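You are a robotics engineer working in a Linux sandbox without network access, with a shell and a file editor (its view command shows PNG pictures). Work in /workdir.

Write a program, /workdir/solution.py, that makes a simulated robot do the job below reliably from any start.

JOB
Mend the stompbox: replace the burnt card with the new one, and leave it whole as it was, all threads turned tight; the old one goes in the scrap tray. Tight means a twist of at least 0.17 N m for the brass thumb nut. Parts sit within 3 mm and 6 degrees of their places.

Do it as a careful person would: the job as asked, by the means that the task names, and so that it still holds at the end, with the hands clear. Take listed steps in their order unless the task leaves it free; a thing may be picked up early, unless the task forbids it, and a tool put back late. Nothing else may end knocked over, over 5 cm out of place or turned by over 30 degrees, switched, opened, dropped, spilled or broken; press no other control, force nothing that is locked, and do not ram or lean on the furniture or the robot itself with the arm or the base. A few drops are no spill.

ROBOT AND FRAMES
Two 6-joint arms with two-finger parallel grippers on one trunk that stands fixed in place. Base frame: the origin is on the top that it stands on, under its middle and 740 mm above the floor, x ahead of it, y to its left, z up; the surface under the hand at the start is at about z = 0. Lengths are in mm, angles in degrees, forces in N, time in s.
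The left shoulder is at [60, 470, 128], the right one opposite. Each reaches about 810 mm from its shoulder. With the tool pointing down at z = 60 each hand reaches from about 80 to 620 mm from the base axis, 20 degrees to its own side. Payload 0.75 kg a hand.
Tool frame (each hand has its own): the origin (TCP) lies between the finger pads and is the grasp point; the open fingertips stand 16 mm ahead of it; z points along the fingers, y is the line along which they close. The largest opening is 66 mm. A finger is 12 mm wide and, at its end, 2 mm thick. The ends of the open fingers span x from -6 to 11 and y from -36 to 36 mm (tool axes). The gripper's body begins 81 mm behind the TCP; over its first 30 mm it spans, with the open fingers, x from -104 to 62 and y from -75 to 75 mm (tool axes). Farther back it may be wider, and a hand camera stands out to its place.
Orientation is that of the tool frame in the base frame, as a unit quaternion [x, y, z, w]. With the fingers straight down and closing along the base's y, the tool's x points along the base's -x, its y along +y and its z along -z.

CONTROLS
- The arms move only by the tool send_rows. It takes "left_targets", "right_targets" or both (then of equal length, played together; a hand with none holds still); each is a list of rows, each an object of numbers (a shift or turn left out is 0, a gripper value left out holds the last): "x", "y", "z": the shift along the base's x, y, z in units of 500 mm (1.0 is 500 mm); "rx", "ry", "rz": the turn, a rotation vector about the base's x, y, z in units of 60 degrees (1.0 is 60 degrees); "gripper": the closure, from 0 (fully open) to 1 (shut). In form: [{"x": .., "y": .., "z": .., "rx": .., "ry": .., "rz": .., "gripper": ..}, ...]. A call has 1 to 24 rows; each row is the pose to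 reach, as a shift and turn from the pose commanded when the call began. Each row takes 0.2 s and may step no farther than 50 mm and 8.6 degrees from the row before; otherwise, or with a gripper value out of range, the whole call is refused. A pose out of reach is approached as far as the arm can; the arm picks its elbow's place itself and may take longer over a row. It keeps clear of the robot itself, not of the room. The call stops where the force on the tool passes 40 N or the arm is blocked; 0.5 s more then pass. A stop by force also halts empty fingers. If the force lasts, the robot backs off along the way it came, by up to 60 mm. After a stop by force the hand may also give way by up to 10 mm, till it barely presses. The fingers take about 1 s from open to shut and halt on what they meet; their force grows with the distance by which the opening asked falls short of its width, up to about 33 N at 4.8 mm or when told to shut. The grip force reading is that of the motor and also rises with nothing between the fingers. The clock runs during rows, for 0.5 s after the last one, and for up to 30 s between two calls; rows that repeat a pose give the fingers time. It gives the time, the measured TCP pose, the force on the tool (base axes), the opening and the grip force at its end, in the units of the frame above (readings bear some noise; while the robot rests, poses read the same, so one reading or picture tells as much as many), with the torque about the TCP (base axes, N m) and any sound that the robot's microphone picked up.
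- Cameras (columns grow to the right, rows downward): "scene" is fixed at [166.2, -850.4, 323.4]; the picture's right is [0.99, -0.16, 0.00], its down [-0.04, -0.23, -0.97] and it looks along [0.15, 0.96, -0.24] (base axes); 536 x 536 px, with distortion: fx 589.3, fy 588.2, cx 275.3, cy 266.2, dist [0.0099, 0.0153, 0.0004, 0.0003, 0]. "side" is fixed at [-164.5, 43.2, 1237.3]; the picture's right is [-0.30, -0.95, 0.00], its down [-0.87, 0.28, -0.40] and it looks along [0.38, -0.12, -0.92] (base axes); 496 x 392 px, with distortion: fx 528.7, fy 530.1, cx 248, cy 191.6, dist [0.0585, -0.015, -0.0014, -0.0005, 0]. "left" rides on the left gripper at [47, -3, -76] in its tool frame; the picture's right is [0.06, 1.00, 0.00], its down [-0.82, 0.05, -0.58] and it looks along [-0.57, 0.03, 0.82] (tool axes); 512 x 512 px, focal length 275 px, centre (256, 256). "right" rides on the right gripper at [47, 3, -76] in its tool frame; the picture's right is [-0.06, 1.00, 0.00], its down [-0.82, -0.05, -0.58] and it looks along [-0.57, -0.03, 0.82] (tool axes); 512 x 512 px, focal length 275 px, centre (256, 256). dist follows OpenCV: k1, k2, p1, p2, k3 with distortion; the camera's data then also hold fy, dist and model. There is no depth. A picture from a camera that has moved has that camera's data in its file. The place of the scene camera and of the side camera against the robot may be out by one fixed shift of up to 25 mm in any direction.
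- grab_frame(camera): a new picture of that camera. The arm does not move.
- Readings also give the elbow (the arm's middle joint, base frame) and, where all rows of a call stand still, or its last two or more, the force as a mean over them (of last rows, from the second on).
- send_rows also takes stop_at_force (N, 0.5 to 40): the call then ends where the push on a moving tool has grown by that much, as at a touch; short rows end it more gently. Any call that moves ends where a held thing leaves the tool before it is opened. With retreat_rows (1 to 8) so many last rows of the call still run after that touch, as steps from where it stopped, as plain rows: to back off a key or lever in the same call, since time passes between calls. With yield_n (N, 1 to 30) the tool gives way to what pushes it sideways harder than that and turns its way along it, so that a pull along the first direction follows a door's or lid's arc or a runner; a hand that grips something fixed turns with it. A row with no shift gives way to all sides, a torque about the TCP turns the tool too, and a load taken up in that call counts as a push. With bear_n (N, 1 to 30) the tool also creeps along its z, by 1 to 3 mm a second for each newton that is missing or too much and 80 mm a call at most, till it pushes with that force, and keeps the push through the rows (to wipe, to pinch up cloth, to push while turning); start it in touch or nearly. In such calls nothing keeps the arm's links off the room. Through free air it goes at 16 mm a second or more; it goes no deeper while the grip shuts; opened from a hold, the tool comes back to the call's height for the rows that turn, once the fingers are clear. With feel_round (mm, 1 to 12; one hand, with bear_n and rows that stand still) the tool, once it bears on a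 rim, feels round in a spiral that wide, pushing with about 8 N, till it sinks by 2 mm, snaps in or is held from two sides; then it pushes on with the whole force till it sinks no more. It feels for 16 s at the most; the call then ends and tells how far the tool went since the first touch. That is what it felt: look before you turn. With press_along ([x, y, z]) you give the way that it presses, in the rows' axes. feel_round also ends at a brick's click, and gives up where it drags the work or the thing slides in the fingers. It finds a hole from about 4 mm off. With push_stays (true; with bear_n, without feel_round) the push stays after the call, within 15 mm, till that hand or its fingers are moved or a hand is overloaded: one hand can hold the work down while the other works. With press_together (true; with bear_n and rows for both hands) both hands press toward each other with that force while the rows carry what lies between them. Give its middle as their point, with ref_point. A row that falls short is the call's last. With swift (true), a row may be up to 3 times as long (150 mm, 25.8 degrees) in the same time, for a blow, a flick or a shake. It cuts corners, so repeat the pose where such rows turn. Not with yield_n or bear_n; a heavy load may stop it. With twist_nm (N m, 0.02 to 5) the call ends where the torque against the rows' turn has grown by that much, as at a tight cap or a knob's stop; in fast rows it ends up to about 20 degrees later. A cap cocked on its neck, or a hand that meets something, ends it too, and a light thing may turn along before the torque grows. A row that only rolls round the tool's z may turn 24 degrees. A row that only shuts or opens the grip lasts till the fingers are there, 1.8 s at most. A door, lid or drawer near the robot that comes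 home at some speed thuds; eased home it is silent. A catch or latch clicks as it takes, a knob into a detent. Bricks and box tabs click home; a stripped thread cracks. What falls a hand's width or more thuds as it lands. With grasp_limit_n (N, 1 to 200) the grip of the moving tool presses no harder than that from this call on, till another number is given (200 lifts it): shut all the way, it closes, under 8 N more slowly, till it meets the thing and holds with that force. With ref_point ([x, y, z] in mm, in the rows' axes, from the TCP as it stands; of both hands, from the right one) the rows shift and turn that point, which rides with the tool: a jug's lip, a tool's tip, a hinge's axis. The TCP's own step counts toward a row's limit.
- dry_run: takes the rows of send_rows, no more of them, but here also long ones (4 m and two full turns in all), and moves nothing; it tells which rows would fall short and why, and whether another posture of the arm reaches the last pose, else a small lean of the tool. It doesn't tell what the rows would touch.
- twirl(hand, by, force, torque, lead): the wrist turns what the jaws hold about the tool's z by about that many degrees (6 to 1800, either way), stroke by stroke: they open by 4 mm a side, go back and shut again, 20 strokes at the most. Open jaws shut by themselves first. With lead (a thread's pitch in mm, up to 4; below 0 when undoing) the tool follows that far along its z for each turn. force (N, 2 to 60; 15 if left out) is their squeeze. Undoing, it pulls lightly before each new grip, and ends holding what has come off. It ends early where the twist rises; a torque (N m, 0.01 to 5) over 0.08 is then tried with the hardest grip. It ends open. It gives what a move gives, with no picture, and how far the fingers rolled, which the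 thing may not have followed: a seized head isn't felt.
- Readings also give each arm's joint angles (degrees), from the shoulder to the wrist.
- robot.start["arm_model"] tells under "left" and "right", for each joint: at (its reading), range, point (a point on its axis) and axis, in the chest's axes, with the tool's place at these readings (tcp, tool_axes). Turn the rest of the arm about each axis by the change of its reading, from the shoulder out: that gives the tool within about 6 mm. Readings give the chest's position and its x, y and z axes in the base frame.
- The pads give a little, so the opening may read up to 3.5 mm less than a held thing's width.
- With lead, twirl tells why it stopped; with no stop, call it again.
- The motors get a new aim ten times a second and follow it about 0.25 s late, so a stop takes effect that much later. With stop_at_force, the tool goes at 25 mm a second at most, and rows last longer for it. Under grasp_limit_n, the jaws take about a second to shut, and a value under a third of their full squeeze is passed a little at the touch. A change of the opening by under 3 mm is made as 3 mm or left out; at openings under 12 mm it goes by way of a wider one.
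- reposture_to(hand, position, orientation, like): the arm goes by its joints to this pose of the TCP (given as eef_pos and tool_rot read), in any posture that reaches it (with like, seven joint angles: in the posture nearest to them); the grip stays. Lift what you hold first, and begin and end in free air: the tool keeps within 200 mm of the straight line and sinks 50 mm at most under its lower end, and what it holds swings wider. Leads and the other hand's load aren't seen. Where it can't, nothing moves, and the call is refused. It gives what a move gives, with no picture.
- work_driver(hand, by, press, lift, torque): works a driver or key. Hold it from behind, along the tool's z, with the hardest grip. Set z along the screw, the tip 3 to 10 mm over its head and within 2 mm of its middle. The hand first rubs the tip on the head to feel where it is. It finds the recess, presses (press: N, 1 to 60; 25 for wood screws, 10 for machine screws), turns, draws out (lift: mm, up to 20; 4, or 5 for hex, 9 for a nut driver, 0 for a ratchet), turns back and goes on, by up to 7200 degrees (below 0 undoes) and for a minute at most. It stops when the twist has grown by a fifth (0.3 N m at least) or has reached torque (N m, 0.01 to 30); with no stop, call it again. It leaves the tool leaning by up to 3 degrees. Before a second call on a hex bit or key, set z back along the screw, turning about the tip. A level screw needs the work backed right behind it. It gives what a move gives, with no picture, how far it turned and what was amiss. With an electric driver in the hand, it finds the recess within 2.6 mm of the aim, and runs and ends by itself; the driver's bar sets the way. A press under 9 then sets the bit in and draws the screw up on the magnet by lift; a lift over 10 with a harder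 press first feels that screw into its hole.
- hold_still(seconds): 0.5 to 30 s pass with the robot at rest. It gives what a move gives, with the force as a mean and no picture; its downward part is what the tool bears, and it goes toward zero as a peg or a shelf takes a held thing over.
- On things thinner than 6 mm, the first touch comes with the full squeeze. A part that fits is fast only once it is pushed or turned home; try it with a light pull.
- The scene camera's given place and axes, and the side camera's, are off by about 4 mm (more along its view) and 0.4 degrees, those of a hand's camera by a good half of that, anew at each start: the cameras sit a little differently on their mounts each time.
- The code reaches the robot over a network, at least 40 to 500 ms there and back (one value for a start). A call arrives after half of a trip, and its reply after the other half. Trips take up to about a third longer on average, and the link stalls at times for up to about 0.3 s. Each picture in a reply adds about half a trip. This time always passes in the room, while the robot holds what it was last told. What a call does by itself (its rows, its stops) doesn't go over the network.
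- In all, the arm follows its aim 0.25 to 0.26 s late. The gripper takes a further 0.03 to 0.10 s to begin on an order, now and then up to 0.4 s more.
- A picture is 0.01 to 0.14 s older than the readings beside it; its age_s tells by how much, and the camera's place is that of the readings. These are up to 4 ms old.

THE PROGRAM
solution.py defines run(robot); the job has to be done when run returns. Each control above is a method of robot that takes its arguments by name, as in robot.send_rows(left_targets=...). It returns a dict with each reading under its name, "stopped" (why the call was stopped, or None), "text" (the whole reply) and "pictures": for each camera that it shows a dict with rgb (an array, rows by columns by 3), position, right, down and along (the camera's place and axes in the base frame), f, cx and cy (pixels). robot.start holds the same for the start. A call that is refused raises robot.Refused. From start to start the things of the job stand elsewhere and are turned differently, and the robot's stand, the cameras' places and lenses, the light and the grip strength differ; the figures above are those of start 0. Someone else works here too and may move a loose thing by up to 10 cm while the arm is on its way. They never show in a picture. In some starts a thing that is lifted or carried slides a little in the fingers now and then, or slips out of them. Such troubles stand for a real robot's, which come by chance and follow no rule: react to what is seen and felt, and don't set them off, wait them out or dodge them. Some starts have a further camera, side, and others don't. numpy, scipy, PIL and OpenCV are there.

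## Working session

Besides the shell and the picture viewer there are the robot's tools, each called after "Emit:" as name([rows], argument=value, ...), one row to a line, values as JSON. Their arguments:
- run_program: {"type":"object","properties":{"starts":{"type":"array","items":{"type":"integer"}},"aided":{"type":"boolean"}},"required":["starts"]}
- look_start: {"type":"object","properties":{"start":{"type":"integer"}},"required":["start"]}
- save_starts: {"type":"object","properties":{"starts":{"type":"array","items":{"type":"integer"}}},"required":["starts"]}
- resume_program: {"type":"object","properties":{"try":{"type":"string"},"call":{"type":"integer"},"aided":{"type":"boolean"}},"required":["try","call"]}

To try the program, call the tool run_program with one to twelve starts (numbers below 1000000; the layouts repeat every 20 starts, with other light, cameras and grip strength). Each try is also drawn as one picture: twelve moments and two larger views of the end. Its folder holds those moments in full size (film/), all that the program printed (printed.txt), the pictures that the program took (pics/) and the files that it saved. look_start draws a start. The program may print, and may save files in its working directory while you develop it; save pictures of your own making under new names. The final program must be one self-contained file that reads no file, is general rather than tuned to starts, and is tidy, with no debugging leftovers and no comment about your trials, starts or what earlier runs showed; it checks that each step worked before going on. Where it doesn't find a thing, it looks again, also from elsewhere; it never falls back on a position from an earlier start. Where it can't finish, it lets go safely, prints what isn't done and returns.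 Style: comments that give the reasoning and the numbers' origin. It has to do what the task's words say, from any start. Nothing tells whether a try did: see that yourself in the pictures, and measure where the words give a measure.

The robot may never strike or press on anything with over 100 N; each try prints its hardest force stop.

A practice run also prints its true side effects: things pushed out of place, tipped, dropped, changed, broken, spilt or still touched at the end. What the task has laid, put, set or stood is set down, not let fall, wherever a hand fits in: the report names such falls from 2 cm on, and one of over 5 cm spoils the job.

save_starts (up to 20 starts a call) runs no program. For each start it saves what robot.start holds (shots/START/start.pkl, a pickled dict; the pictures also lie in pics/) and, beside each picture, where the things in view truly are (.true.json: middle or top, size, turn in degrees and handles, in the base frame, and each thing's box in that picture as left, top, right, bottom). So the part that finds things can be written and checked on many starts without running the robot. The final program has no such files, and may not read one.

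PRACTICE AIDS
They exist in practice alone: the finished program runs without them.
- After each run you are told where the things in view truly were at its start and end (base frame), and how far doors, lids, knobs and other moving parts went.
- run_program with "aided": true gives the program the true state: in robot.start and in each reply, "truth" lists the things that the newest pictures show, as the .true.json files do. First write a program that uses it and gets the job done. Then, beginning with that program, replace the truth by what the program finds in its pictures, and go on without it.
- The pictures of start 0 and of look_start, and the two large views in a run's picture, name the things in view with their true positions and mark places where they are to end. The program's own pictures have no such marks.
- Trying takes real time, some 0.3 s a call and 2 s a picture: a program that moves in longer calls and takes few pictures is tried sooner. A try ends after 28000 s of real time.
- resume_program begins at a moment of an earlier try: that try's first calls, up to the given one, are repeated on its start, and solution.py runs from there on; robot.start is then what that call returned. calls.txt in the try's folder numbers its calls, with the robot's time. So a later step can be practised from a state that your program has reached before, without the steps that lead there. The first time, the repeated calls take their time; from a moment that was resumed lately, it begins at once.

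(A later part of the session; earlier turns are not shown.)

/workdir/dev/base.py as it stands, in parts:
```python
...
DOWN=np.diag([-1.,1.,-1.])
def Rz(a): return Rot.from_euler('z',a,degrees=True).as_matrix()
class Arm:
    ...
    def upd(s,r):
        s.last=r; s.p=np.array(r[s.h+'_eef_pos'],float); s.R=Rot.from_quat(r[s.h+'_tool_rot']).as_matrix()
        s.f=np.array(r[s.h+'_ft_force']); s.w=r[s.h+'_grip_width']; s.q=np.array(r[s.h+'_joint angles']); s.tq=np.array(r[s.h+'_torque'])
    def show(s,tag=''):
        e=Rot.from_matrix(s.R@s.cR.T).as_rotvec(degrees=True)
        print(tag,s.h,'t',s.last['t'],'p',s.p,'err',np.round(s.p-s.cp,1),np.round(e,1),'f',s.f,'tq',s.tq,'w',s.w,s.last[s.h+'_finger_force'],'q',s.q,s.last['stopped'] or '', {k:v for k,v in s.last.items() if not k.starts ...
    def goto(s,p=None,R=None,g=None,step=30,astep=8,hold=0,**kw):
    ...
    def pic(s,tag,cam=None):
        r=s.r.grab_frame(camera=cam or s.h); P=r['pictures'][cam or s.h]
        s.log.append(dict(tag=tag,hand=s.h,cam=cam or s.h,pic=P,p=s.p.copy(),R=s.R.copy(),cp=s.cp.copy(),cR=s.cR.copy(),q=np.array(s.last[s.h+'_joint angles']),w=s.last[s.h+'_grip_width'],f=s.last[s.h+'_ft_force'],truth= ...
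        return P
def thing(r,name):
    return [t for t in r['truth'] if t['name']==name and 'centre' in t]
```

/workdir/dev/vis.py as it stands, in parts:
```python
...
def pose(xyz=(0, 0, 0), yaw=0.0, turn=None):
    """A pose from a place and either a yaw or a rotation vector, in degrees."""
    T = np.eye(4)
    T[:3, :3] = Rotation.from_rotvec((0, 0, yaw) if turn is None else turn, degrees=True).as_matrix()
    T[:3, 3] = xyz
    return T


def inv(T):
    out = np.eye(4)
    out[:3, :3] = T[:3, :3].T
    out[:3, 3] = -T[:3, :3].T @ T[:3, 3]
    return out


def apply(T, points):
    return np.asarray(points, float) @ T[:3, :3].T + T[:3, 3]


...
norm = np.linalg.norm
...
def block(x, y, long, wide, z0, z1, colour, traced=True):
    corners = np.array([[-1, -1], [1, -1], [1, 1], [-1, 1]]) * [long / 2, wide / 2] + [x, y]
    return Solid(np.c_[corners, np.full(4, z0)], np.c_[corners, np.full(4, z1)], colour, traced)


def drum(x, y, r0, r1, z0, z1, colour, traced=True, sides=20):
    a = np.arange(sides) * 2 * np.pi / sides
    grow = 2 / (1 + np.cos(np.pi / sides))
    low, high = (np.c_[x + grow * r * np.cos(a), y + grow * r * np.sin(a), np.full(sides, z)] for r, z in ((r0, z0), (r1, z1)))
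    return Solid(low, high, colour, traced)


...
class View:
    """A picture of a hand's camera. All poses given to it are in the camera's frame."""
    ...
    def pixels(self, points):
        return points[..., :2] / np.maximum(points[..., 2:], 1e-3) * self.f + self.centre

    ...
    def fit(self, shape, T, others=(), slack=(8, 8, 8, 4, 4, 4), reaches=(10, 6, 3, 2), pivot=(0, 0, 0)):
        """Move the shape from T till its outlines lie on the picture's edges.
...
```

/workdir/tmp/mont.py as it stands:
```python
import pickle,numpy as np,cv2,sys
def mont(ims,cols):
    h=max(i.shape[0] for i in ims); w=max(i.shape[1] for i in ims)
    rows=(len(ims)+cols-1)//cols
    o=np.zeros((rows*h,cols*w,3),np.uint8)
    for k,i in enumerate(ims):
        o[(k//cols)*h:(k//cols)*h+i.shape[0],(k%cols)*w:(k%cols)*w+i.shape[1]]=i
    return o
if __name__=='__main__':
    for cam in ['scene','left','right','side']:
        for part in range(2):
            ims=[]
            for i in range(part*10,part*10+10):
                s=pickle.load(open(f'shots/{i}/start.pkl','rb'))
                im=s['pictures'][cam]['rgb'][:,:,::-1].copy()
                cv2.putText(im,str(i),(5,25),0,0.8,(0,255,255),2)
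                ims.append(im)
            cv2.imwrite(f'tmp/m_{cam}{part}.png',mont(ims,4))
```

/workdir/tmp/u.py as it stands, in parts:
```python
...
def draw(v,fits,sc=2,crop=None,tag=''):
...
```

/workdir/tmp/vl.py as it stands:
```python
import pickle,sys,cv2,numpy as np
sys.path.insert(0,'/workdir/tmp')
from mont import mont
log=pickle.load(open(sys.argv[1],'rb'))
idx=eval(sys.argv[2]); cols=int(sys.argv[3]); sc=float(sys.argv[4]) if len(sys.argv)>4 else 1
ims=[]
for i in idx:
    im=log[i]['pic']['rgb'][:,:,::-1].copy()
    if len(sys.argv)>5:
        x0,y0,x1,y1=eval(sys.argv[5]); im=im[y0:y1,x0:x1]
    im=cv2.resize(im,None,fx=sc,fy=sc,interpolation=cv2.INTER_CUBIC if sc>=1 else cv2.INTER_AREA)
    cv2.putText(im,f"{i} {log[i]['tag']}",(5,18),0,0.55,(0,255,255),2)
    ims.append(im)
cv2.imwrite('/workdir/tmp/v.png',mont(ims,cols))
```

View /workdir/tmp/v.png

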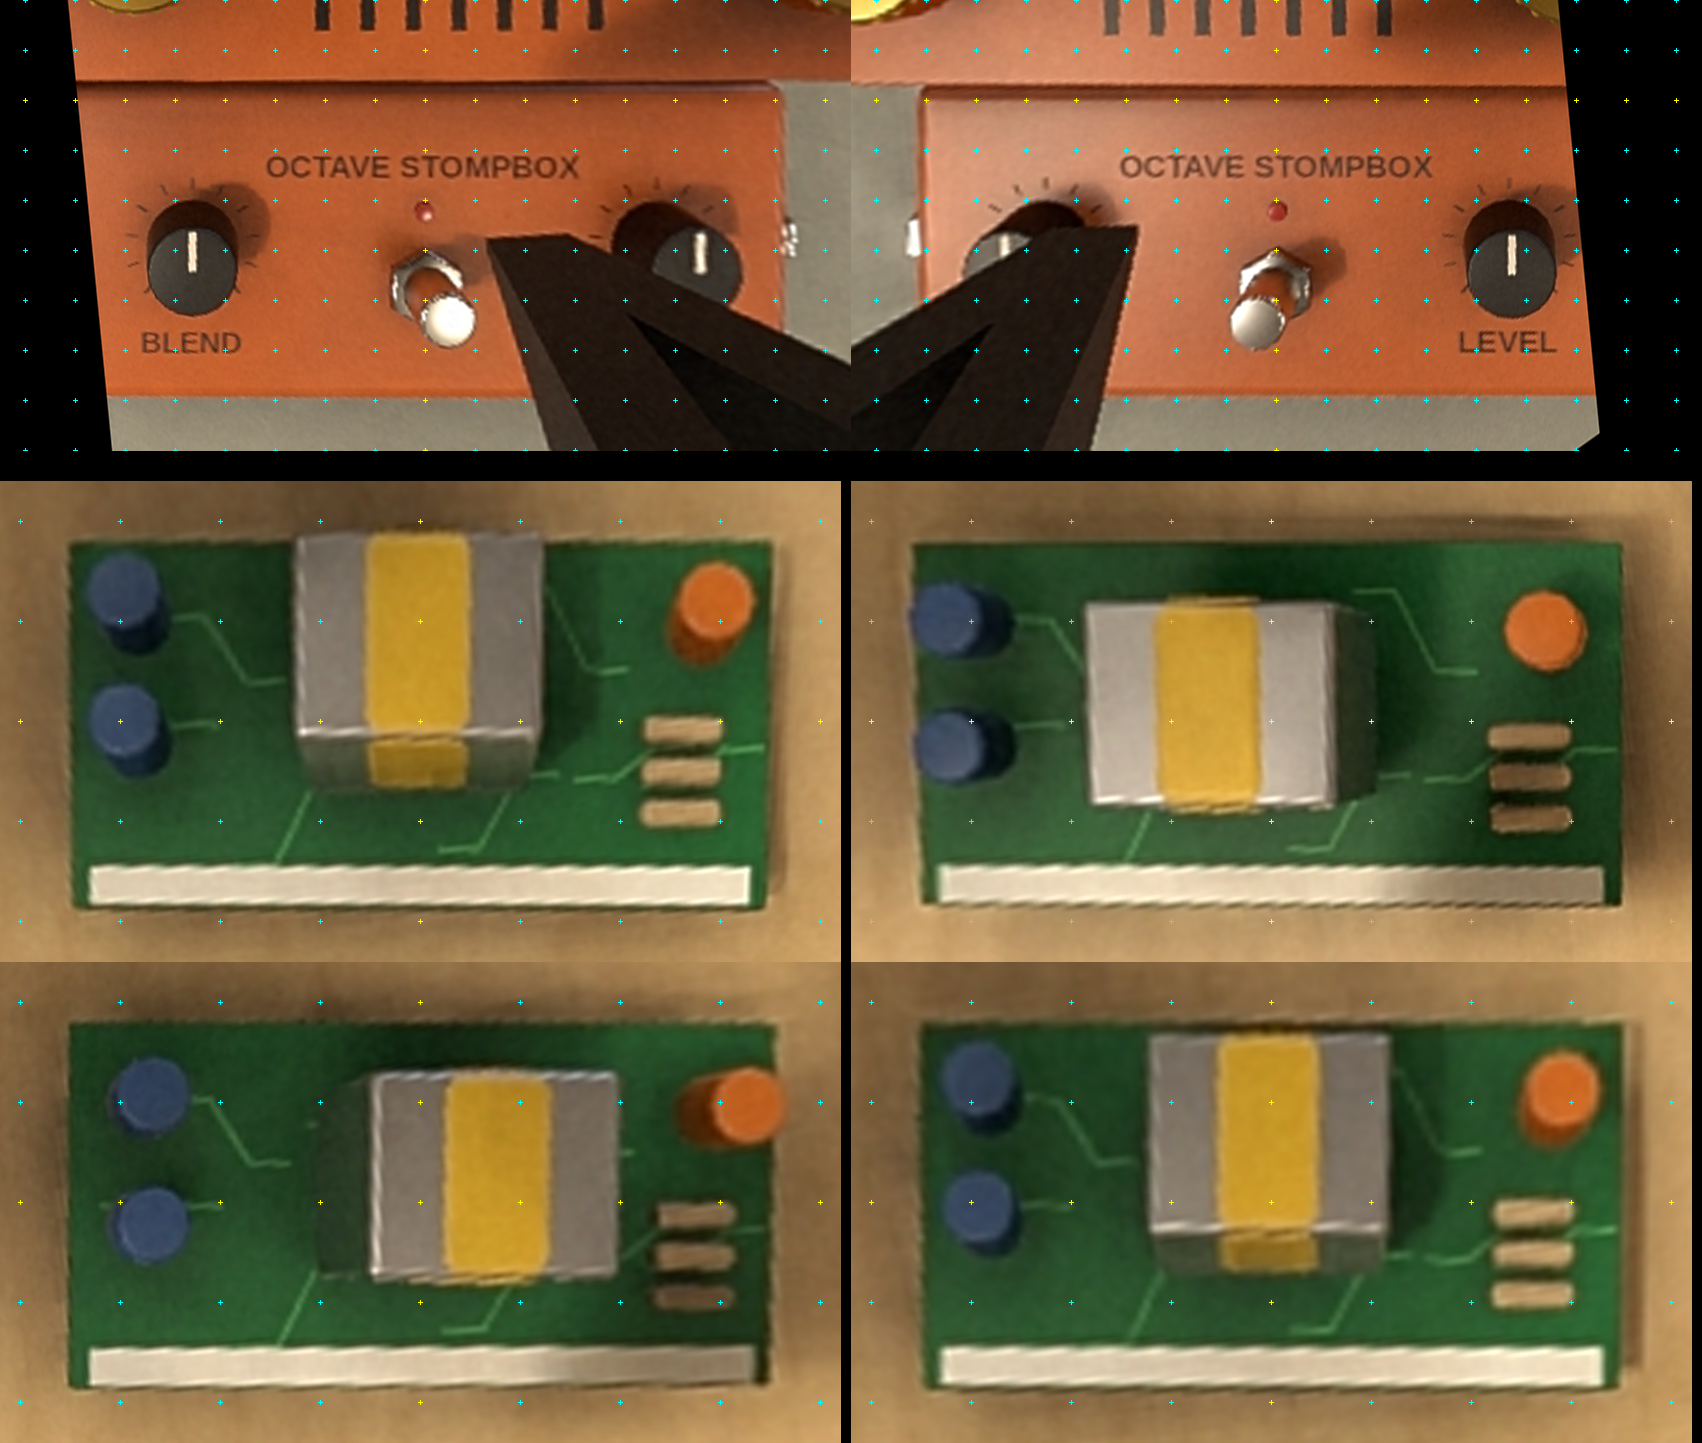

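```bash
cd /workdir; cat > dev/e2.py <<'E'
def run(robot):
    log=[]; mv=[]
    rng=np.random.default_rng(1)
    L=Arm(robot,'left',log); Rr=Arm(robot,'right',log)
    b=thing(robot.start,'stompbox')[0]; c=np.array(b['centre']); c[2]=0; yaw=b['yaw']
    def B(x,y,z): return c+Rz(yaw)@np.array([x,y,0])+[0,0,z]
    def rec(A,tag): mv.append(dict(tag=tag,hand=A.h,cp=A.cp.copy(),cR=A.cR.copy(),p=A.p.copy(),R=A.R.copy(),q=A.q.copy(),f=A.f.copy(),tq=A.tq.copy(),t=A.last['t']))
    try:
      for A,O,sg in ((L,Rr,1),(Rr,L,-1)):
        O.goto([250,-sg*330,200])
        A.goto([200,sg*230,110],Rot.from_euler('y',35,degrees=True).as_matrix()@DOWN)
        for g in (0,0.2,0.4,0.6,0.75,1.0,0):
            A.goto(g=g,hold=3); A.show('g%s'%g); A.pic('fing %.2f'%g)
        A.goto(B(0,20,120),Rz(yaw+90)@DOWN); rec(A,'go'); A.pic('base')
        p0=A.cp.copy(); R0=A.cR.copy()
        for i in range(40 if sg>0 else 16):
            s=[1,2,4,8][i%4]
            A.goto(p0+0.5*(A.cp-p0)*(s>=4)+(A.cp-p0)*(s<4)+rng.normal(size=3)*s,Rot.from_rotvec(rng.normal(size=3)*1.0,degrees=True).as_matrix()@R0 if s>2 else None); rec(A,'step')
            if i%5==0:
                A.upd(robot.hold_still(seconds=1.0)); rec(A,'hold')
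                if i%10==0: A.upd(robot.hold_still(seconds=5.0)); rec(A,'hold5')
            if i%2==0: A.pic('step')
        A.goto(B(0,10,130),R0)
        for a in (-90,-60,-30,0,30,60,90):
            A.goto(None,Rz(a)@R0); rec(A,'roll'); A.pic('roll %d'%a)
        A.goto(None,R0)
    finally:
        pickle.dump(log,open('log.pkl','wb')); pickle.dump((mv,robot.start['arm_model'],robot.start['chest position']),open('mv.pkl','wb'))
E
cat dev/base.py dev/e2.py > solution.py
```

```text
(no output)
```

Emit:
run_program(starts=[9,10], aided=true)

```text
start 9: the program ran to its end; ended at 176 s after 170 calls; force stops 0; side effects: none; picture: runs/004_start9/film.png
truly, at the start (base frame, mm): stompbox middle [239.0, 29.0, 29.0], turned -125.0 degrees; stompbox cover middle [266.0, 10.0, 28.0], turned -125.0 degrees; new card middle [360.0, 213.0, 22.0], turned -87.0 degrees; brass thumb nut middle [299.0, 55.0, 55.0], turned -125.0 degrees; brass thumb nut middle [234.0, -36.0, 55.0], turned -125.0 degrees; scrap tray top [360.0, -227.0, 4.0], turned -89.0 degrees; spares board middle [348.0, 212.0, 8.0], turned -87.0 degrees; scrap tray middle [360.0, -227.0, 13.0], turned -89.0 degrees; stompbox leaflet middle [649.0, -9.0, 133.0], turned -93.0 degrees; red synth plug middle [320.0, 455.0, 7.0], turned -90.0 degrees; blue synth plug middle [320.0, -456.0, 7.0], turned -90.0 degrees; red synth plug middle [320.0, 480.0, 7.0], turned -90.0 degrees; blue synth plug middle [320.0, -481.0, 7.0], turned -90.0 degrees; red synth lead middle [436.0, 468.0, 2.0]; blue synth lead middle [436.0, -468.0, 2.0]; yellow synth plug middle [320.0, 502.0, 7.0], turned -90.0 degrees
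truly, at the end (base frame, mm): stompbox middle [239.0, 29.0, 29.0], turned -125.0 degrees; stompbox cover middle [266.0, 10.0, 28.0], turned -125.0 degrees; new card middle [360.0, 213.0, 22.0], turned -87.0 degrees; brass thumb nut middle [299.0, 55.0, 55.0], turned -125.0 degrees; brass thumb nut middle [234.0, -36.0, 55.0], turned -125.0 degrees; scrap tray top [360.0, -227.0, 4.0], turned -89.0 degrees; spares board middle [348.0, 212.0, 8.0], turned -87.0 degrees; red synth plug middle [320.0, 455.0, 7.0], turned -90.0 degrees; red synth plug middle [320.0, 480.0, 7.0], turned -90.0 degrees; yellow synth plug middle [320.0, 502.0, 7.0], turned -90.0 degrees; yellow synth plug middle [320.0, 526.0, 7.0], turned -90.0 degrees; purple synth plug middle [320.0, 548.0, 7.0], turned -90.0 degrees; red synth lead middle [436.0, 468.0, 2.0]; scrap tray middle [360.0, -227.0, 13.0], turned -89.0 degrees; purple synth plug middle [320.0, 572.0, 7.0], turned -90.0 degrees; yellow synth lead middle [436.0, 514.0, 2.0]
t t 5.7 p [199.7 229.7 113.5] err [-0.3 -0.3  3.5] [ 0.2 -0.2  0.4] f [ 4.9 -6.1 -0.8] tq [ 0.11  0.01 -0.05] w 66.1 0.0 q [ 43.4   5.1   0.  113.6  23.2  88.2  37.5]  
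g0.2 left t 7.5 p [199.3 230.2 113.7] err [-0.7  0.2  3.7] [ 0.1 -0.4  0.4] f [ 6.  -6.7 -0.7] tq [ 0.1   0.06 -0.01] w 52.9 0.0 q [ 43.4   4.8   0.  113.8  23.2  88.1  37.5]  
g0.4 left t 9.3 p [199.2 230.3 113.8] err [-0.8  0.3  3.8] [ 0.1 -0.4  0.4] f [ 3.  -2.1 -0.3] tq [-0.01  0.03  0.01] w 40.0 0.1 q [ 43.4   4.8   0.  113.9  23.2  88.1  37.5]  
g0.6 left t 11.1 p [199.1 230.4 113.7] err [-0.9  0.4  3.7] [ 0.1 -0.4  0.6] f [ 2.5 -2.5  0. ] tq [0.01 0.04 0.  ] w 25.9 0.0 q [ 43.4   4.8   0.  113.9  23.2  88.1  37.5]  
g0.75 left t 12.8 p [199.  230.5 113.7] err [-1.   0.5  3.7] [ 0.1 -0.4  0.6] f [ 2.2 -2.6 -0.1] tq [0.   0.03 0.01] w 16.0 0.2 q [ 43.4   4.8   0.  113.9  23.2  88.1  37.5]  
g1.0 left t 14.8 p [198.9 230.7 113.8] err [-1.1  0.7  3.8] [ 0.1 -0.3  0.4] f [ 1.6 -4.3 -1.1] tq [-0.05 -0.1   0.  ] w 0.0 25.1 q [ 43.4   4.8   0.  113.9  23.2  88.1  37.5]  
g0 left t 17.2 p [198.9 230.7 113.8] err [-1.1  0.7  3.8] [ 0.1 -0.3  0.6] f [ 1.3 -0.3 -0.9] tq [-0.01 -0.04  0.  ] w 66.1 0.1 q [ 43.4   4.7   0.  113.9  23.2  88.1  37.5]  
g0 right t 113.5 p [ 198.8 -234.9  114.8] err [-1.2 -4.9  4.8] [-0.2 -0.4 -1. ] f [-3.9 -5.8 -0.4] tq [-0.08  0.01  0.01] w 66.1 0.1 q [ 42.8   4.1   0.  114.6  23.1  88.2  37.5]  
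g0.2 right t 115.3 p [ 198.9 -234.6  114.6] err [-1.1 -4.6  4.6] [-0.2 -0.3 -0.9] f [-4.6 -4.7  0.6] tq [-0.09 -0.07 -0.07] w 52.9 0.1 q [ 42.8   4.2   0.  114.5  23.1  88.2  37.4]  
g0.4 right t 117.1 p [ 199.1 -234.2  114.4] err [-0.9 -4.2  4.4] [-0.1 -0.3 -0.8] f [-3.3 -4.7 -0.3] tq [-0.09 -0.02 -0.04] w 40.0 0.1 q [ 42.8   4.3   0.  114.4  23.1  88.2  37.3]  
g0.6 right t 118.8 p [ 199.  -233.7  114.6] err [-1.  -3.7  4.6] [-0.1 -0.3 -0.9] f [-2.7 -2.7 -0.1] tq [-0.11  0.06  0.04] w 25.9 0.0 q [ 42.9   4.3   0.  114.4  23.2  88.2  37.3]  
g0.75 right t 120.6 p [ 199.1 -233.5  114.5] err [-0.9 -3.5  4.5] [ 0.1 -0.2 -0.8] f [-4.7 -3.9 -0.5] tq [-0.06 -0.1  -0.09] w 16.0 0.0 q [ 42.9   4.4   0.  114.3  23.2  88.2  37.1]  
g1.0 right t 122.4 p [ 199.3 -233.2  114.4] err [-0.7 -3.2  4.4] [ 0.1 -0.3 -0.8] f [-0.6 -1.7  0.5] tq [0.04 0.12 0.04] w 0.0 26.0 q [ 42.9   4.4   0.  114.3  23.2  88.1  37.2]  
g0 right t 124.8 p [ 199.5 -232.7  114.5] err [-0.5 -2.7  4.5] [ 0.1 -0.4 -0.8] f [-0.9 -2.3 -0.2] tq [0.01 0.09 0.05] w 66.1 0.0 q [ 42.9   4.4   0.  114.3  23.3  88.   37.2]

start 10: the program ran to its end; ended at 172 s after 170 calls; force stops 0; side effects: none; picture: runs/004_start10/film.png
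truly, at the start (base frame, mm): stompbox middle [217.0, -1.0, 29.0], turned -97.0 degrees; stompbox cover middle [250.0, -5.0, 28.0], turned -97.0 degrees; new card middle [308.0, 236.0, 22.0], turned -102.0 degrees; brass thumb nut middle [257.0, 50.0, 55.0], turned -97.0 degrees; brass thumb nut middle [242.0, -61.0, 55.0], turned -97.0 degrees; scrap tray top [292.0, -204.0, 4.0], turned -74.0 degrees; scrap tray middle [292.0, -204.0, 13.0], turned -74.0 degrees; spares board middle [296.0, 239.0, 8.0], turned -102.0 degrees; stompbox leaflet middle [573.0, 27.0, 133.0], turned -96.0 degrees; blue synth plug middle [270.0, -456.0, 7.0], turned -90.0 degrees; blue synth lead middle [386.0, -468.0, 2.0]; blue synth plug middle [270.0, -481.0, 7.0], turned -90.0 degrees; red synth plug middle [270.0, 455.0, 7.0], turned -90.0 degrees; red synth lead middle [386.0, 468.0, 2.0]; green synth plug middle [270.0, -502.0, 7.0], turned -90.0 degrees; red synth plug middle [270.0, 480.0, 7.0], turned -90.0 degrees
truly, at the end (base frame, mm): stompbox middle [217.0, -1.0, 29.0], turned -97.0 degrees; stompbox cover middle [250.0, -5.0, 28.0], turned -97.0 degrees; new card middle [308.0, 236.0, 22.0], turned -102.0 degrees; brass thumb nut middle [257.0, 50.0, 55.0], turned -97.0 degrees; brass thumb nut middle [242.0, -61.0, 55.0], turned -97.0 degrees; scrap tray top [292.0, -204.0, 4.0], turned -74.0 degrees; spares board middle [296.0, 239.0, 8.0], turned -102.0 degrees; red synth plug middle [270.0, 455.0, 7.0], turned -90.0 degrees; scrap tray middle [292.0, -204.0, 13.0], turned -74.0 degrees; red synth plug middle [270.0, 480.0, 7.0], turned -90.0 degrees; yellow synth plug middle [270.0, 502.0, 7.0], turned -90.0 degrees; yellow synth plug middle [270.0, 526.0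, 7.0], turned -90.0 degrees; red synth lead middle [386.0, 468.0, 2.0]; purple synth plug middle [270.0, 548.0, 7.0], turned -90.0 degrees; yellow synth lead middle [386.0, 514.0, 2.0]; purple synth plug middle [270.0, 572.0, 7.0], turned -90.0 degrees
left t 5.8 p [197.4 230.  113. ] err [-2.6  0.   3. ] [ 0.5 -0.2  0.3] f [ 3.8 -4.4 -0.3] tq [ 0.13 -0.02  0.07] w 66.0 0.0 q [ 43.7   4.9   0.  113.9  23.2  88.1  37.7]  
g0.2 left t 7.5 p [197.  230.7 111.9] err [-3.   0.7  1.9] [ 0.3 -0.1  0.6] f [ 2.9 -5.3 -1. ] tq [0.16 0.08 0.01] w 53.0 0.1 q [ 43.5   4.8   0.  114.3  23.3  87.8  37.6]  
g0.4 left t 9.2 p [196.9 231.  112. ] err [-3.1  1.   2. ] [ 0.3 -0.1  0.6] f [ 0.6 -1.7 -0.7] tq [-0.05 -0.06  0.15] w 40.0 0.1 q [ 43.5   4.8   0.  114.3  23.3  87.9  37.6]  
g0.6 left t 10.9 p [196.8 231.1 112.2] err [-3.2  1.1  2.2] [0.3 0.  0.6] f [-0.5 -1.3 -1.3] tq [-0.06 -0.07  0.14] w 26.0 0.0 q [ 43.5   4.8   0.  114.3  23.3  87.9  37.6]  
g0.75 left t 12.6 p [196.8 231.2 112.4] err [-3.2  1.2  2.4] [0.3 0.  0.6] f [-0.7  0.2 -1.5] tq [-0.03 -0.09  0.08] w 16.0 0.1 q [ 43.5   4.8   0.  114.3  23.3  88.   37.6]  
g1.0 left t 14.3 p [196.9 231.4 112.8] err [-3.1  1.4  2.8] [0.3 0.  0.6] f [-1.2 -0.9 -1.5] tq [-0.04 -0.07  0.05] w 0.0 26.0 q [ 43.5   4.8   0.  114.3  23.3  88.1  37.6]  
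g0 left t 16.7 p [196.9 231.3 112.9] err [-3.1  1.3  2.9] [0.1 0.  0.4] f [ 1.  -1.4  0.6] tq [ 0.1   0.05 -0.1 ] w 65.8 0.0 q [ 43.5   4.7   0.  114.3  23.4  88.1  37.4]  
g0 right t 110.6 p [ 200.  -232.9  112.7] err [ 0.  -2.9  2.7] [ 0.1 -0.4 -1. ] f [-5.  -3.9 -0.3] tq [-0.09 -0.15 -0.09] w 66.0 0.0 q [ 42.9   4.6   0.  114.4  23.2  87.7  37.3]  
g0.2 right t 112.3 p [ 200.  -232.7  113.1] err [ 0.  -2.7  3.1] [ 0.1 -0.4 -0.9] f [-4.2 -5.2 -1.1] tq [-0.06 -0.17 -0.06] w 53.0 0.1 q [ 42.9   4.6   0.  114.3  23.2  87.8  37.2]  
g0.4 right t 114.0 p [ 199.9 -232.9  112.9] err [-0.1 -2.9  2.9] [-0.1 -0.2 -0.7] f [-4.6 -5.1 -1. ] tq [ 0.08 -0.09 -0.12] w 40.0 0.0 q [ 42.9   4.7   0.  114.2  23.2  88.   37.2]  
g0.6 right t 115.7 p [ 200.5 -231.8  112.3] err [ 0.5 -1.8  2.3] [ 0.1 -0.6 -0.9] f [ 1.1 -1.3 -0.8] tq [-0.09 -0.02  0.06] w 26.0 0.0 q [ 42.9   4.7   0.  114.2  23.2  87.6  37.2]  
g0.75 right t 117.4 p [ 200.1 -231.9  112.7] err [ 0.1 -1.9  2.7] [ 0.  -0.3 -0.7] f [-3.8 -4.7 -0.6] tq [ 0.08 -0.06 -0.09] w 16.0 0.1 q [ 43.    4.8   0.  114.1  23.2  87.9  37.2]  
g1.0 right t 119.2 p [ 199.9 -231.4  112.9] err [-0.1 -1.4  2.9] [ 0.1 -0.3 -0.8] f [-1.7 -1.3 -0.1] tq [-0.14  0.01  0.  ] w 0.0 25.9 q [ 43.    4.8   0.  114.1  23.3  87.9  37.2]  
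g0 right t 121.5 p [ 200.  -231.4  113. ] err [ 0.  -1.4  3. ] [ 0.1 -0.3 -0.8] f [-3.1 -1.4 -0.3] tq [ 0.11 -0.12 -0.12] w 66.0 0.0 q [ 43.    4.8   0.  114.1  23.3  87.9  37.2]
```

```bash
cd /workdir; ls runs; head -8 runs/*_start9/printed.txt | cut -c1-200; python3 tmp/vl.py runs/004_start9/log.pkl "[0,2,3,5]" 4 0.9
```

```text
002_start0
003_start3
004_start10
004_start9
g0 left t 5.7 p [199.7 229.7 113.5] err [-0.3 -0.3  3.5] [ 0.2 -0.2  0.4] f [ 4.9 -6.1 -0.8] tq [ 0.11  0.01 -0.05] w 66.1 0.0 q [ 43.4   5.1   0.  113.6  23.2  88.2  37.5]  
g0.2 left t 7.5 p [199.3 230.2 113.7] err [-0.7  0.2  3.7] [ 0.1 -0.4  0.4] f [ 6.  -6.7 -0.7] tq [ 0.1   0.06 -0.01] w 52.9 0.0 q [ 43.4   4.8   0.  113.8  23.2  88.1  37.5]  
g0.4 left t 9.3 p [199.2 230.3 113.8] err [-0.8  0.3  3.8] [ 0.1 -0.4  0.4] f [ 3.  -2.1 -0.3] tq [-0.01  0.03  0.01] w 40.0 0.1 q [ 43.4   4.8   0.  113.9  23.2  88.1  37.5]  
g0.6 left t 11.1 p [199.1 230.4 113.7] err [-0.9  0.4  3.7] [ 0.1 -0.4  0.6] f [ 2.5 -2.5  0. ] tq [0.01 0.04 0.  ] w 25.9 0.0 q [ 43.4   4.8   0.  113.9  23.2  88.1  37.5]  
g0.75 left t 12.8 p [199.  230.5 113.7] err [-1.   0.5  3.7] [ 0.1 -0.4  0.6] f [ 2.2 -2.6 -0.1] tq [0.   0.03 0.01] w 16.0 0.2 q [ 43.4   4.8   0.  113.9  23.2  88.1  37.5]  
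g1.0 left t 14.8 p [198.9 230.7 113.8] err [-1.1  0.7  3.8] [ 0.1 -0.3  0.4] f [ 1.6 -4.3 -1.1] tq [-0.05 -0.1   0.  ] w 0.0 25.1 q [ 43.4   4.8   0.  113.9  23.2  88.1  37.5]  
g0 left t 17.2 p [198.9 230.7 113.8] err [-1.1  0.7  3.8] [ 0.1 -0.3  0.6] f [ 1.3 -0.3 -0.9] tq [-0.01 -0.04  0.  ] w 66.1 0.1 q [ 43.4   4.7   0.  113.9  23.2  88.1  37.5]  
g0 right t 113.5 p [ 198.8 -234.9  114.8] err [-1.2 -4.9  4.8] [-0.2 -0.4 -1. ] f [-3.9 -5.8 -0.4] tq [-0.08  0.01  0.01] w 66.1 0.1 q [ 42.8   4.1   0.  114.6  23.1  88.2  37.5]  
```

```bash
cd /workdir; cat > tmp/t3.py <<'E'
from u import *
import matplotlib; matplotlib.use('Agg'); import matplotlib.pyplot as plt
def jac(am,q,chest):
    T=np.eye(4); ax=[];pt=[]
    for j in range(7):
        a=np.array(am['axis'][j]); p=np.array(am['point'][j])+chest
        if j==2: continue
        ax.append(T[:3,:3]@a); pt.append(apply(T,p))
        T=T@pose(p,turn=a*(q[j]-am['at'][j]))@pose(-p)
    tcp=apply(T,np.array(am['tcp'])+chest)
    return np.array([np.r_[np.cross(a,tcp-p)*np.pi/180,a] for a,p in zip(ax,pt)]).T,tcp
if __name__=='__main__':
  fig,axs=plt.subplots(6,3,figsize=(18,13))
  mv,am,ch=pickle.load(open('runs/004_start9/mv.pkl','rb'))
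  M=[m for m in mv if m['hand']=='left' and m['tag']!='roll']
  E=[];Q=[];TAU=[]
  for m in M:
    J,tcp=jac(am['left'],m['q'],np.array(ch))
    e=np.r_[m['cp']-m['p'],Rotation.from_matrix(m['cR']@m['R'].T).as_rotvec(degrees=True)]
    E.append(np.linalg.solve(J,e)); Q.append(m['q'][[0,1,3,4,5,6]])
    TAU.append(J[:3].T@m['f']*180/np.pi/1000+J[3:].T@m['tq'])
  print(tcp-m['p'])
  E,Q,TAU=map(np.array,(E,Q,TAU))
  for j in range(6):
    axs[j,0].plot(Q[:,j],'.-'); axs[j,0].plot(Q[:,j]+E[:,j],'.-')
    for i,m in enumerate(M):
        if m['tag'].startswith('hold'): axs[j,0].axvline(i,color='k',lw=0.3)
    axs[j,1].plot(E[1:,j],np.diff(Q[:,j]),'.'); axs[j,1].grid()
    axs[j,2].plot(E[:,j],TAU[:,j],'.'); axs[j,2].grid()
  plt.tight_layout(); plt.savefig('tmp/v.png',dpi=90)
E
python3 tmp/t3.py
```

```text
Traceback (most recent call last):
  File "/workdir/tmp/t3.py", line 2, in <module>
    import matplotlib; matplotlib.use('Agg'); import matplotlib.pyplot as plt
    ^^^^^^^^^^^^^^^^^
ModuleNotFoundError: No module named 'matplotlib'
```

View /workdir/tmp/v.png

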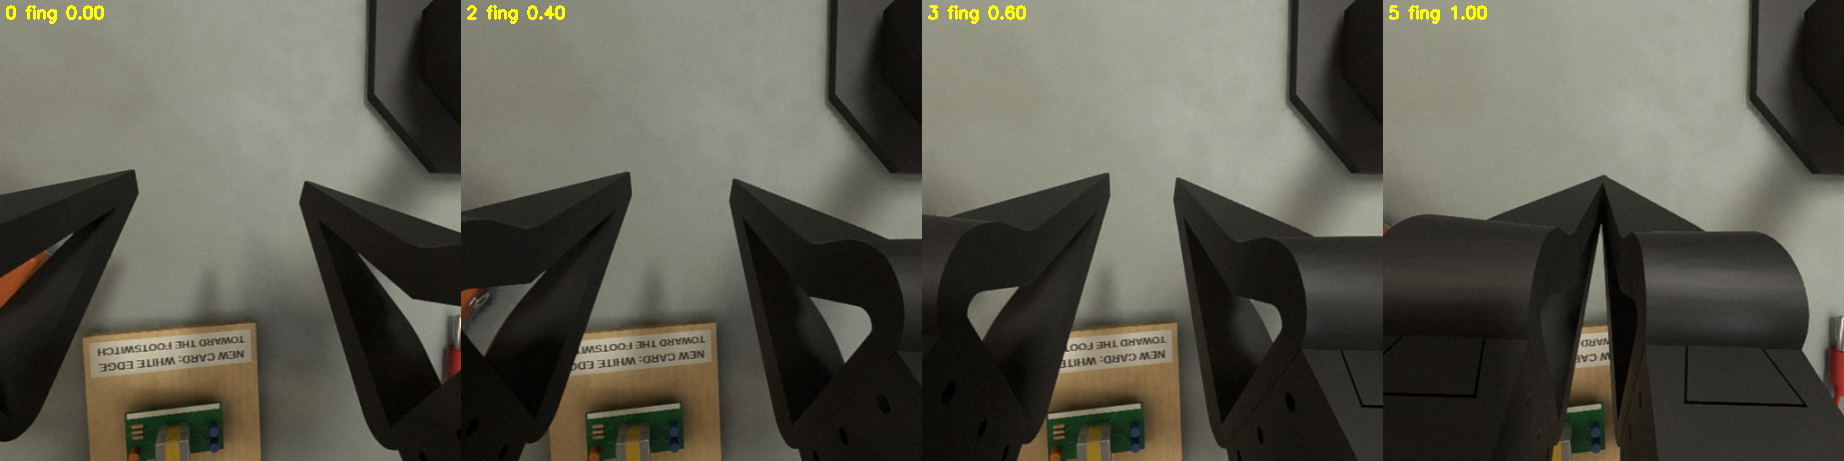

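```bash
cd /workdir; cat >> tmp/u.py <<'E'
def plot(series,w=520,h=200,title='',line=True):
    im=np.full((h,w,3),255,np.uint8)
    xs=np.concatenate([np.asarray(s[0],float) for s in series]); ys=np.concatenate([np.asarray(s[1],float) for s in series])
    x0,x1,y0,y1=xs.min(),xs.max()+1e-9,ys.min(),ys.max()+1e-9
    def m(x,y): return (int(45+(x-x0)/(x1-x0)*(w-55)),int(h-18-(y-y0)/(y1-y0)*(h-30)))
    if y0<0<y1: cv2.line(im,m(x0,0),m(x1,0),(200,200,200))
    if x0<0<x1: cv2.line(im,m(0,y0),m(0,y1),(200,200,200))
    for s,c in zip(series,[(200,0,0),(0,120,255),(0,160,0),(0,0,200),(0,0,0),(200,0,200)]):
        P=[m(x,y) for x,y in zip(*s)]
        for i,p in enumerate(P):
            cv2.circle(im,p,2,c,-1)
            if line and i: cv2.line(im,P[i-1],p,c,1,cv2.LINE_AA)
    for t,p in((f'{y1:.2f}',(0,12)),(f'{y0:.2f}',(0,h-18)),(f'{x0:.2f}',(40,h-3)),(f'{x1:.2f}',(w-50,h-3)),(title,(w//2-40,12))): cv2.putText(im,t,p,0,0.4,(0,0,0),1)
    return im
def jac(am,q,chest):
    T=np.eye(4); ax=[];pt=[]
    for j in range(7):
        a=np.array(am['axis'][j]); p=np.array(am['point'][j])+chest
        if j==2: continue
        ax.append(T[:3,:3]@a); pt.append(apply(T,p))
        T=T@pose(p,turn=a*(q[j]-am['at'][j]))@pose(-p)
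    tcp=apply(T,np.array(am['tcp'])+chest)
    return np.array([np.r_[np.cross(a,tcp-p)*np.pi/180,a] for a,p in zip(ax,pt)]).T,tcp
E
cat > tmp/t3.py <<'E'
from u import *
mv,am,ch=pickle.load(open('runs/004_start9/mv.pkl','rb'))
M=[m for m in mv if m['hand']=='left' and m['tag']!='roll']
E=[];Q=[];TAU=[]
for m in M:
    J,tcp=jac(am['left'],m['q'],np.array(ch))
    e=np.r_[m['cp']-m['p'],Rotation.from_matrix(m['cR']@m['R'].T).as_rotvec(degrees=True)]
    E.append(np.linalg.solve(J,e)); Q.append(m['q'][[0,1,3,4,5,6]])
    TAU.append(J[:3].T@m['f']*180/np.pi/1000+J[3:].T@m['tq'])
print(tcp-m['p'],[i for i,m in enumerate(M) if m['tag'].startswith('hold')])
E,Q,TAU=map(np.array,(E,Q,TAU)); n=np.arange(len(E)); ims=[]
for j in range(6):
    ims+=[plot([(n,Q[:,j]),(n,Q[:,j]+E[:,j])],title=f'q{j} blue, cmd orange'),plot([(E[1:,j],np.diff(Q[:,j]))],line=False,title='dq vs err'),plot([(E[:,j],TAU[:,j])],line=False,title='tau vs err')]
show(ims,3)
E
python3 tmp/t3.py
```

```text
[ 0.17  0.07 -0.47] [2, 3, 9, 15, 16, 22, 28, 29, 35, 41, 42, 48]
```

View /workdir/tmp/v.png

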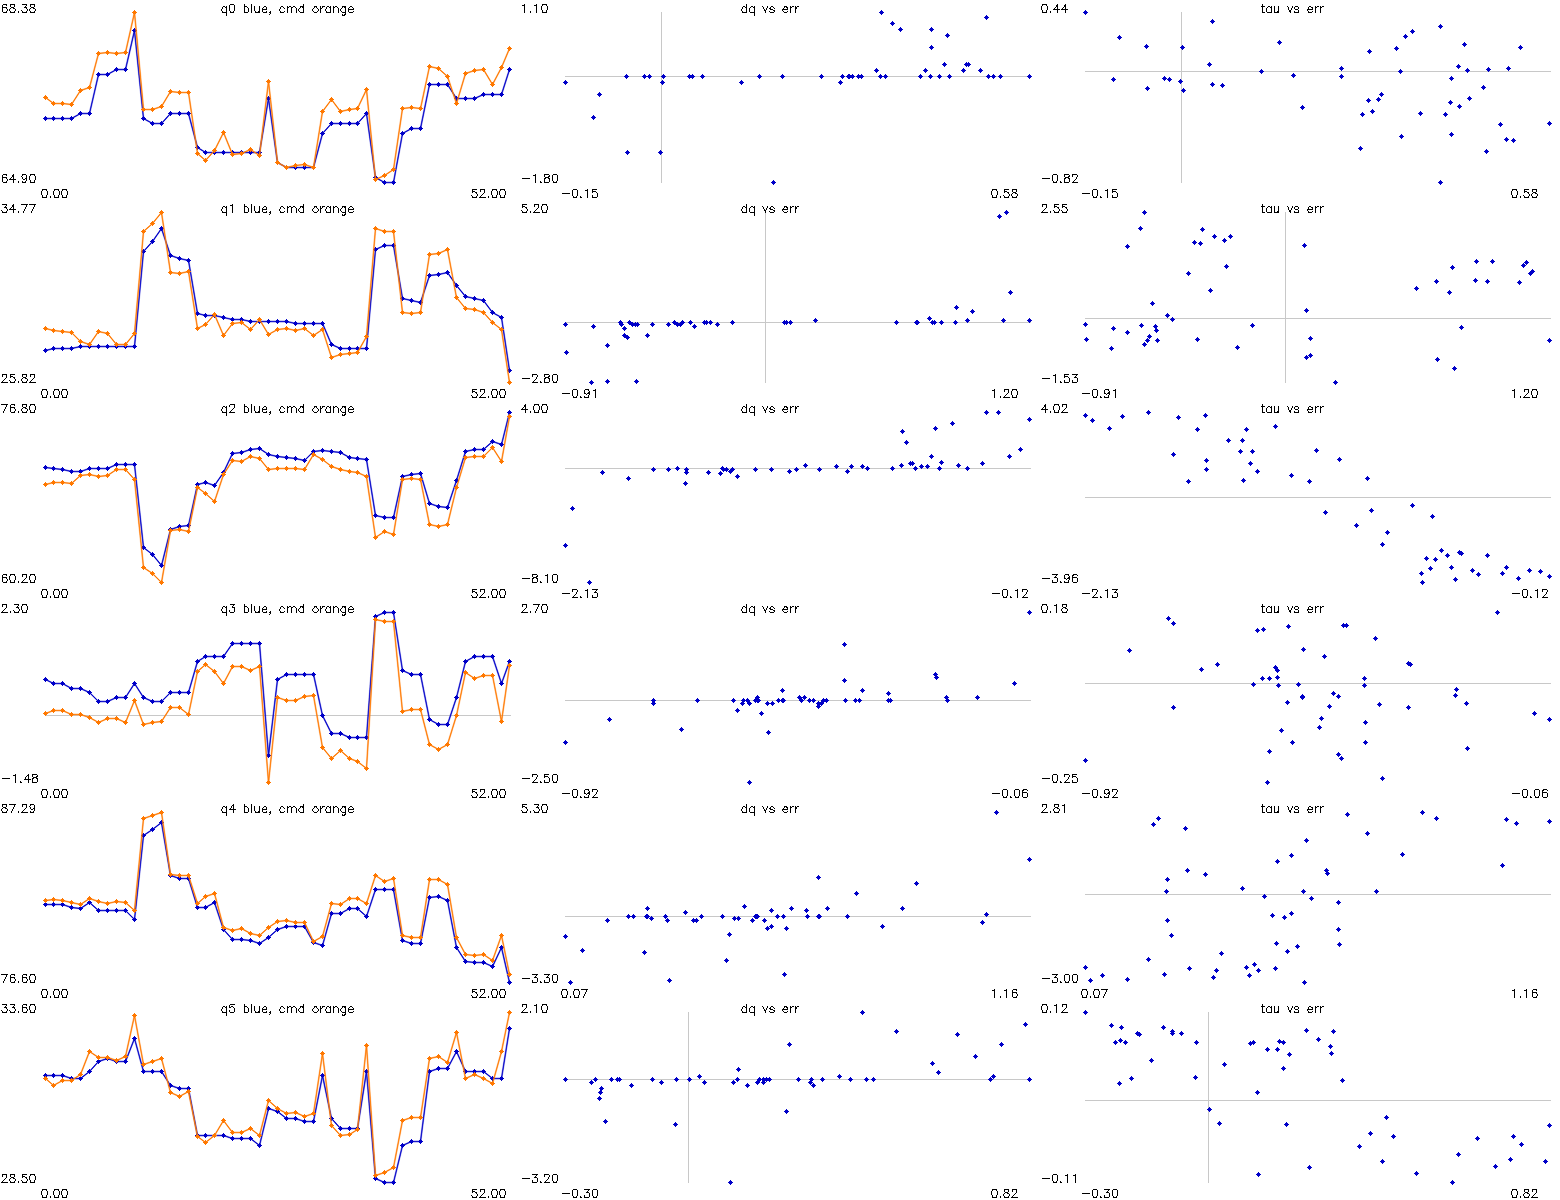

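```bash
cd /workdir; cat >> tmp/u.py <<'E'
from scipy.optimize import least_squares
def ba(build,P,free,obs,rounds=3,reaches=(3,2),pivot=(0,0,0),fixpose=False,slack=(8,8,8,4,4,4)):
    """obs: list of dict(v=View,T=pose,others=[], arg=None)"""
    P=dict(P)
    for r in range(rounds):
        H=np.zeros((len(free),len(free))); g=np.zeros(len(free)); rs=[]
        for o in obs:
            v=o['v']; B=(lambda Q: build(Q,o['arg'])) if 'arg' in o else build
            shape=B(P)
            F=v.fit(shape,o['T'],o.get('others',()),reaches=reaches,pivot=pivot,slack=o.get('slack',slack)); o['T']=F.T; o['F']=F
            if not hasattr(F,'dbg'): continue
            pts,n,found,trust,miss,good=F.dbg
            A=np.vstack([s.starts for s in shape]); Bb=np.vstack([s.ends for s in shape]); d=Bb-A
            t=np.clip(((pts[:,None]-A)*d).sum(2)/(d*d).sum(1),0,1)
            k=norm(A+t[...,None]*d-pts[:,None],axis=2).argmin(1); t=t[np.arange(len(k)),k][:,None]
            def res(sh,T):
                A=np.vstack([s.starts for s in sh]); Bb=np.vstack([s.ends for s in sh])
                return ((found-v.pixels(apply(T,A[k]*(1-t)+Bb[k]*t)))*n).sum(1)
            r0=res(shape,F.T); rs.append(r0[good])
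            Jp=np.array([(r0-res(B({**P,f:P[f]+0.01}),F.T))/0.01 for f in free]).T
            Jt=np.array([(r0-res(shape,F.T@pose(e[:3],turn=e[3:])))/0.01 for e in np.eye(6)*0.01]).T
            w=trust/(1+(r0/max(0.5,reaches[-1]/2.5))**2)**2
            Htt=Jt.T@(Jt*w[:,None])+np.diag(2.25/np.array(o.get('slack',slack),float)**2); Htp=Jt.T@(Jp*w[:,None]); K=np.linalg.solve(Htt,Htp)
            H+=Jp.T@(Jp*w[:,None])-Htp.T@K; g+=Jp.T@(w*r0)-K.T@(Jt.T@(w*r0))
        H+=np.eye(len(free))*0.5
        dx=np.linalg.solve(H,g)
        for f,x in zip(free,dx): P[f]+=x
    sd=np.sqrt(np.diag(np.linalg.inv(H)))
    print('rms %.3f'%np.concatenate(rs).std(),'share %.2f'%np.mean([o['F'].share for o in obs]),' '.join(f'{f}={P[f]:.2f}({s:.2f})' for f,s in zip(free,sd)))
    return P
def multi(v,shape,T,pivot,others=(),d=7,**kw):
    Fs=[v.fit(shape,T@pose((dx,dy,0)),others,reaches=(12,8,4,2),pivot=pivot,**kw) for dx,dy in ((0,0),(d,0),(-d,0),(0,d),(0,-d))]
    return max(Fs,key=lambda F:F.share)
def truth(e,name):
    t=[t for t in e['truth'] if t['name']==name and 'centre' in t][0]
    return pose((*t['centre'][:2],0),t['yaw'])
E
cat > tmp/t4.py <<'E'
from u import *
P=dict(sl=31,sw=2.4,sp=8,bx=146,by0=-60,by1=3,bz=28.5,kx=46.5,ky=-28,kr0=9,kr1=8,kz=43,nr=12,nz=64,nb=3.2,ly=-22,lr=2,cz0=9,px=150,py0=-63,py1=63,pz=9,pz0=5,pl=7.5,pc=-24.5)
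def build(P):
    S=[block(0,33,150,52,P['cz0'],47,'orange')]+[block(P['sp']*i,33,P['sw'],P['sl'],47,47.05,'black') for i in range(-3,4)]
    S+=[block(0,(P['by0']+P['by1'])/2,P['bx'],P['by1']-P['by0'],9,P['bz'],'orange')]
    S+=[block(0,(P['py0']+P['py1'])/2,P['px'],P['py1']-P['py0'],P['pz0'],P['pz'],'plate',False)]
    for s in(-1,1):
        S+=[drum(s*56,33,P['nr'],P['nr'],P['nz']-.1,P['nz'],'brass'),drum(s*56,33,11.9,11.9,52,P['nz']-0.5,'unknown',False),drum(s*56,33,P['nb'],P['nb'],P['nz'],P['nz']+.05,'black')]
        S+=[drum(s*P['kx'],P['ky'],P['kr0'],P['kr1'],29,P['kz'],'black'),block(s*P['kx'],P['pc'],1.4,P['pl'],P['kz'],P['kz']+.05,'white')]
    S+=[drum(0,-37,7,5,29,45,'unknown',False)]
    return S
if __name__=='__main__':
  obs=[]
  for run in ('003_start3','004_start9','004_start10'):
    log=pickle.load(open(f'runs/{run}/log.pkl','rb'))
    W={'003_start3':pose((282,59,0),-70),'004_start9':pose((239,29,0),-125),'004_start10':pose((217,-1,0),-97)}[run]
    for i,e in enumerate(log):
        if e['tag'].startswith(('fing','card')): continue
        v=View(e['pic']); F=multi(v,build(P),inv(v.read)@W,(0,20,40))
        obs.append(dict(v=v,T=F.T,e=e,W=W,run=run,i=i))
  sub=[o for o in obs if o['e']['tag']!='step']
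  P=ba(build,P,[k for k in P if k not in('px','py0','py1','pz','pz0')],sub,rounds=5,pivot=(0,20,40))
  out=[]
  for o in obs:
    F=o['v'].fit(build(P),o['T'],reaches=(3,2),pivot=(0,20,40)); o['F']=F
    out.append((o['run'],o['i'],o['e']['hand'],o['e']['tag'],o['v'].read,o['W']@inv(F.T),o['e']['q'],F.share,F.spread,o['e']['cp']))
  pickle.dump(out,open('tmp/camposes.pkl','wb'))
  show([draw(o['v'],[o['F']],1.5,(50,0,450,320),o['e']['tag']) for o in sub[13:80:11]][:6],3)
E
time python3 tmp/t4.py
```

```text
rms 0.262 share 0.69 sl=33.59(0.06) sw=2.36(0.01) sp=8.03(0.00) bx=149.82(0.09) by0=-62.93(0.03) by1=2.56(0.03) bz=24.86(0.10) kx=47.15(0.02) ky=-30.13(0.02) kr0=9.05(0.02) kr1=8.39(0.02) kz=40.25(0.08) nr=12.56(0.02) nz=63.55(0.05) nb=3.20(0.02) ly=-22.00(1.41) lr=2.00(1.41) cz0=10.89(0.22) pl=7.36(0.08) pc=-26.10(0.05)
real	1m4.158s
user	1m2.373s
sys	0m1.789s
```

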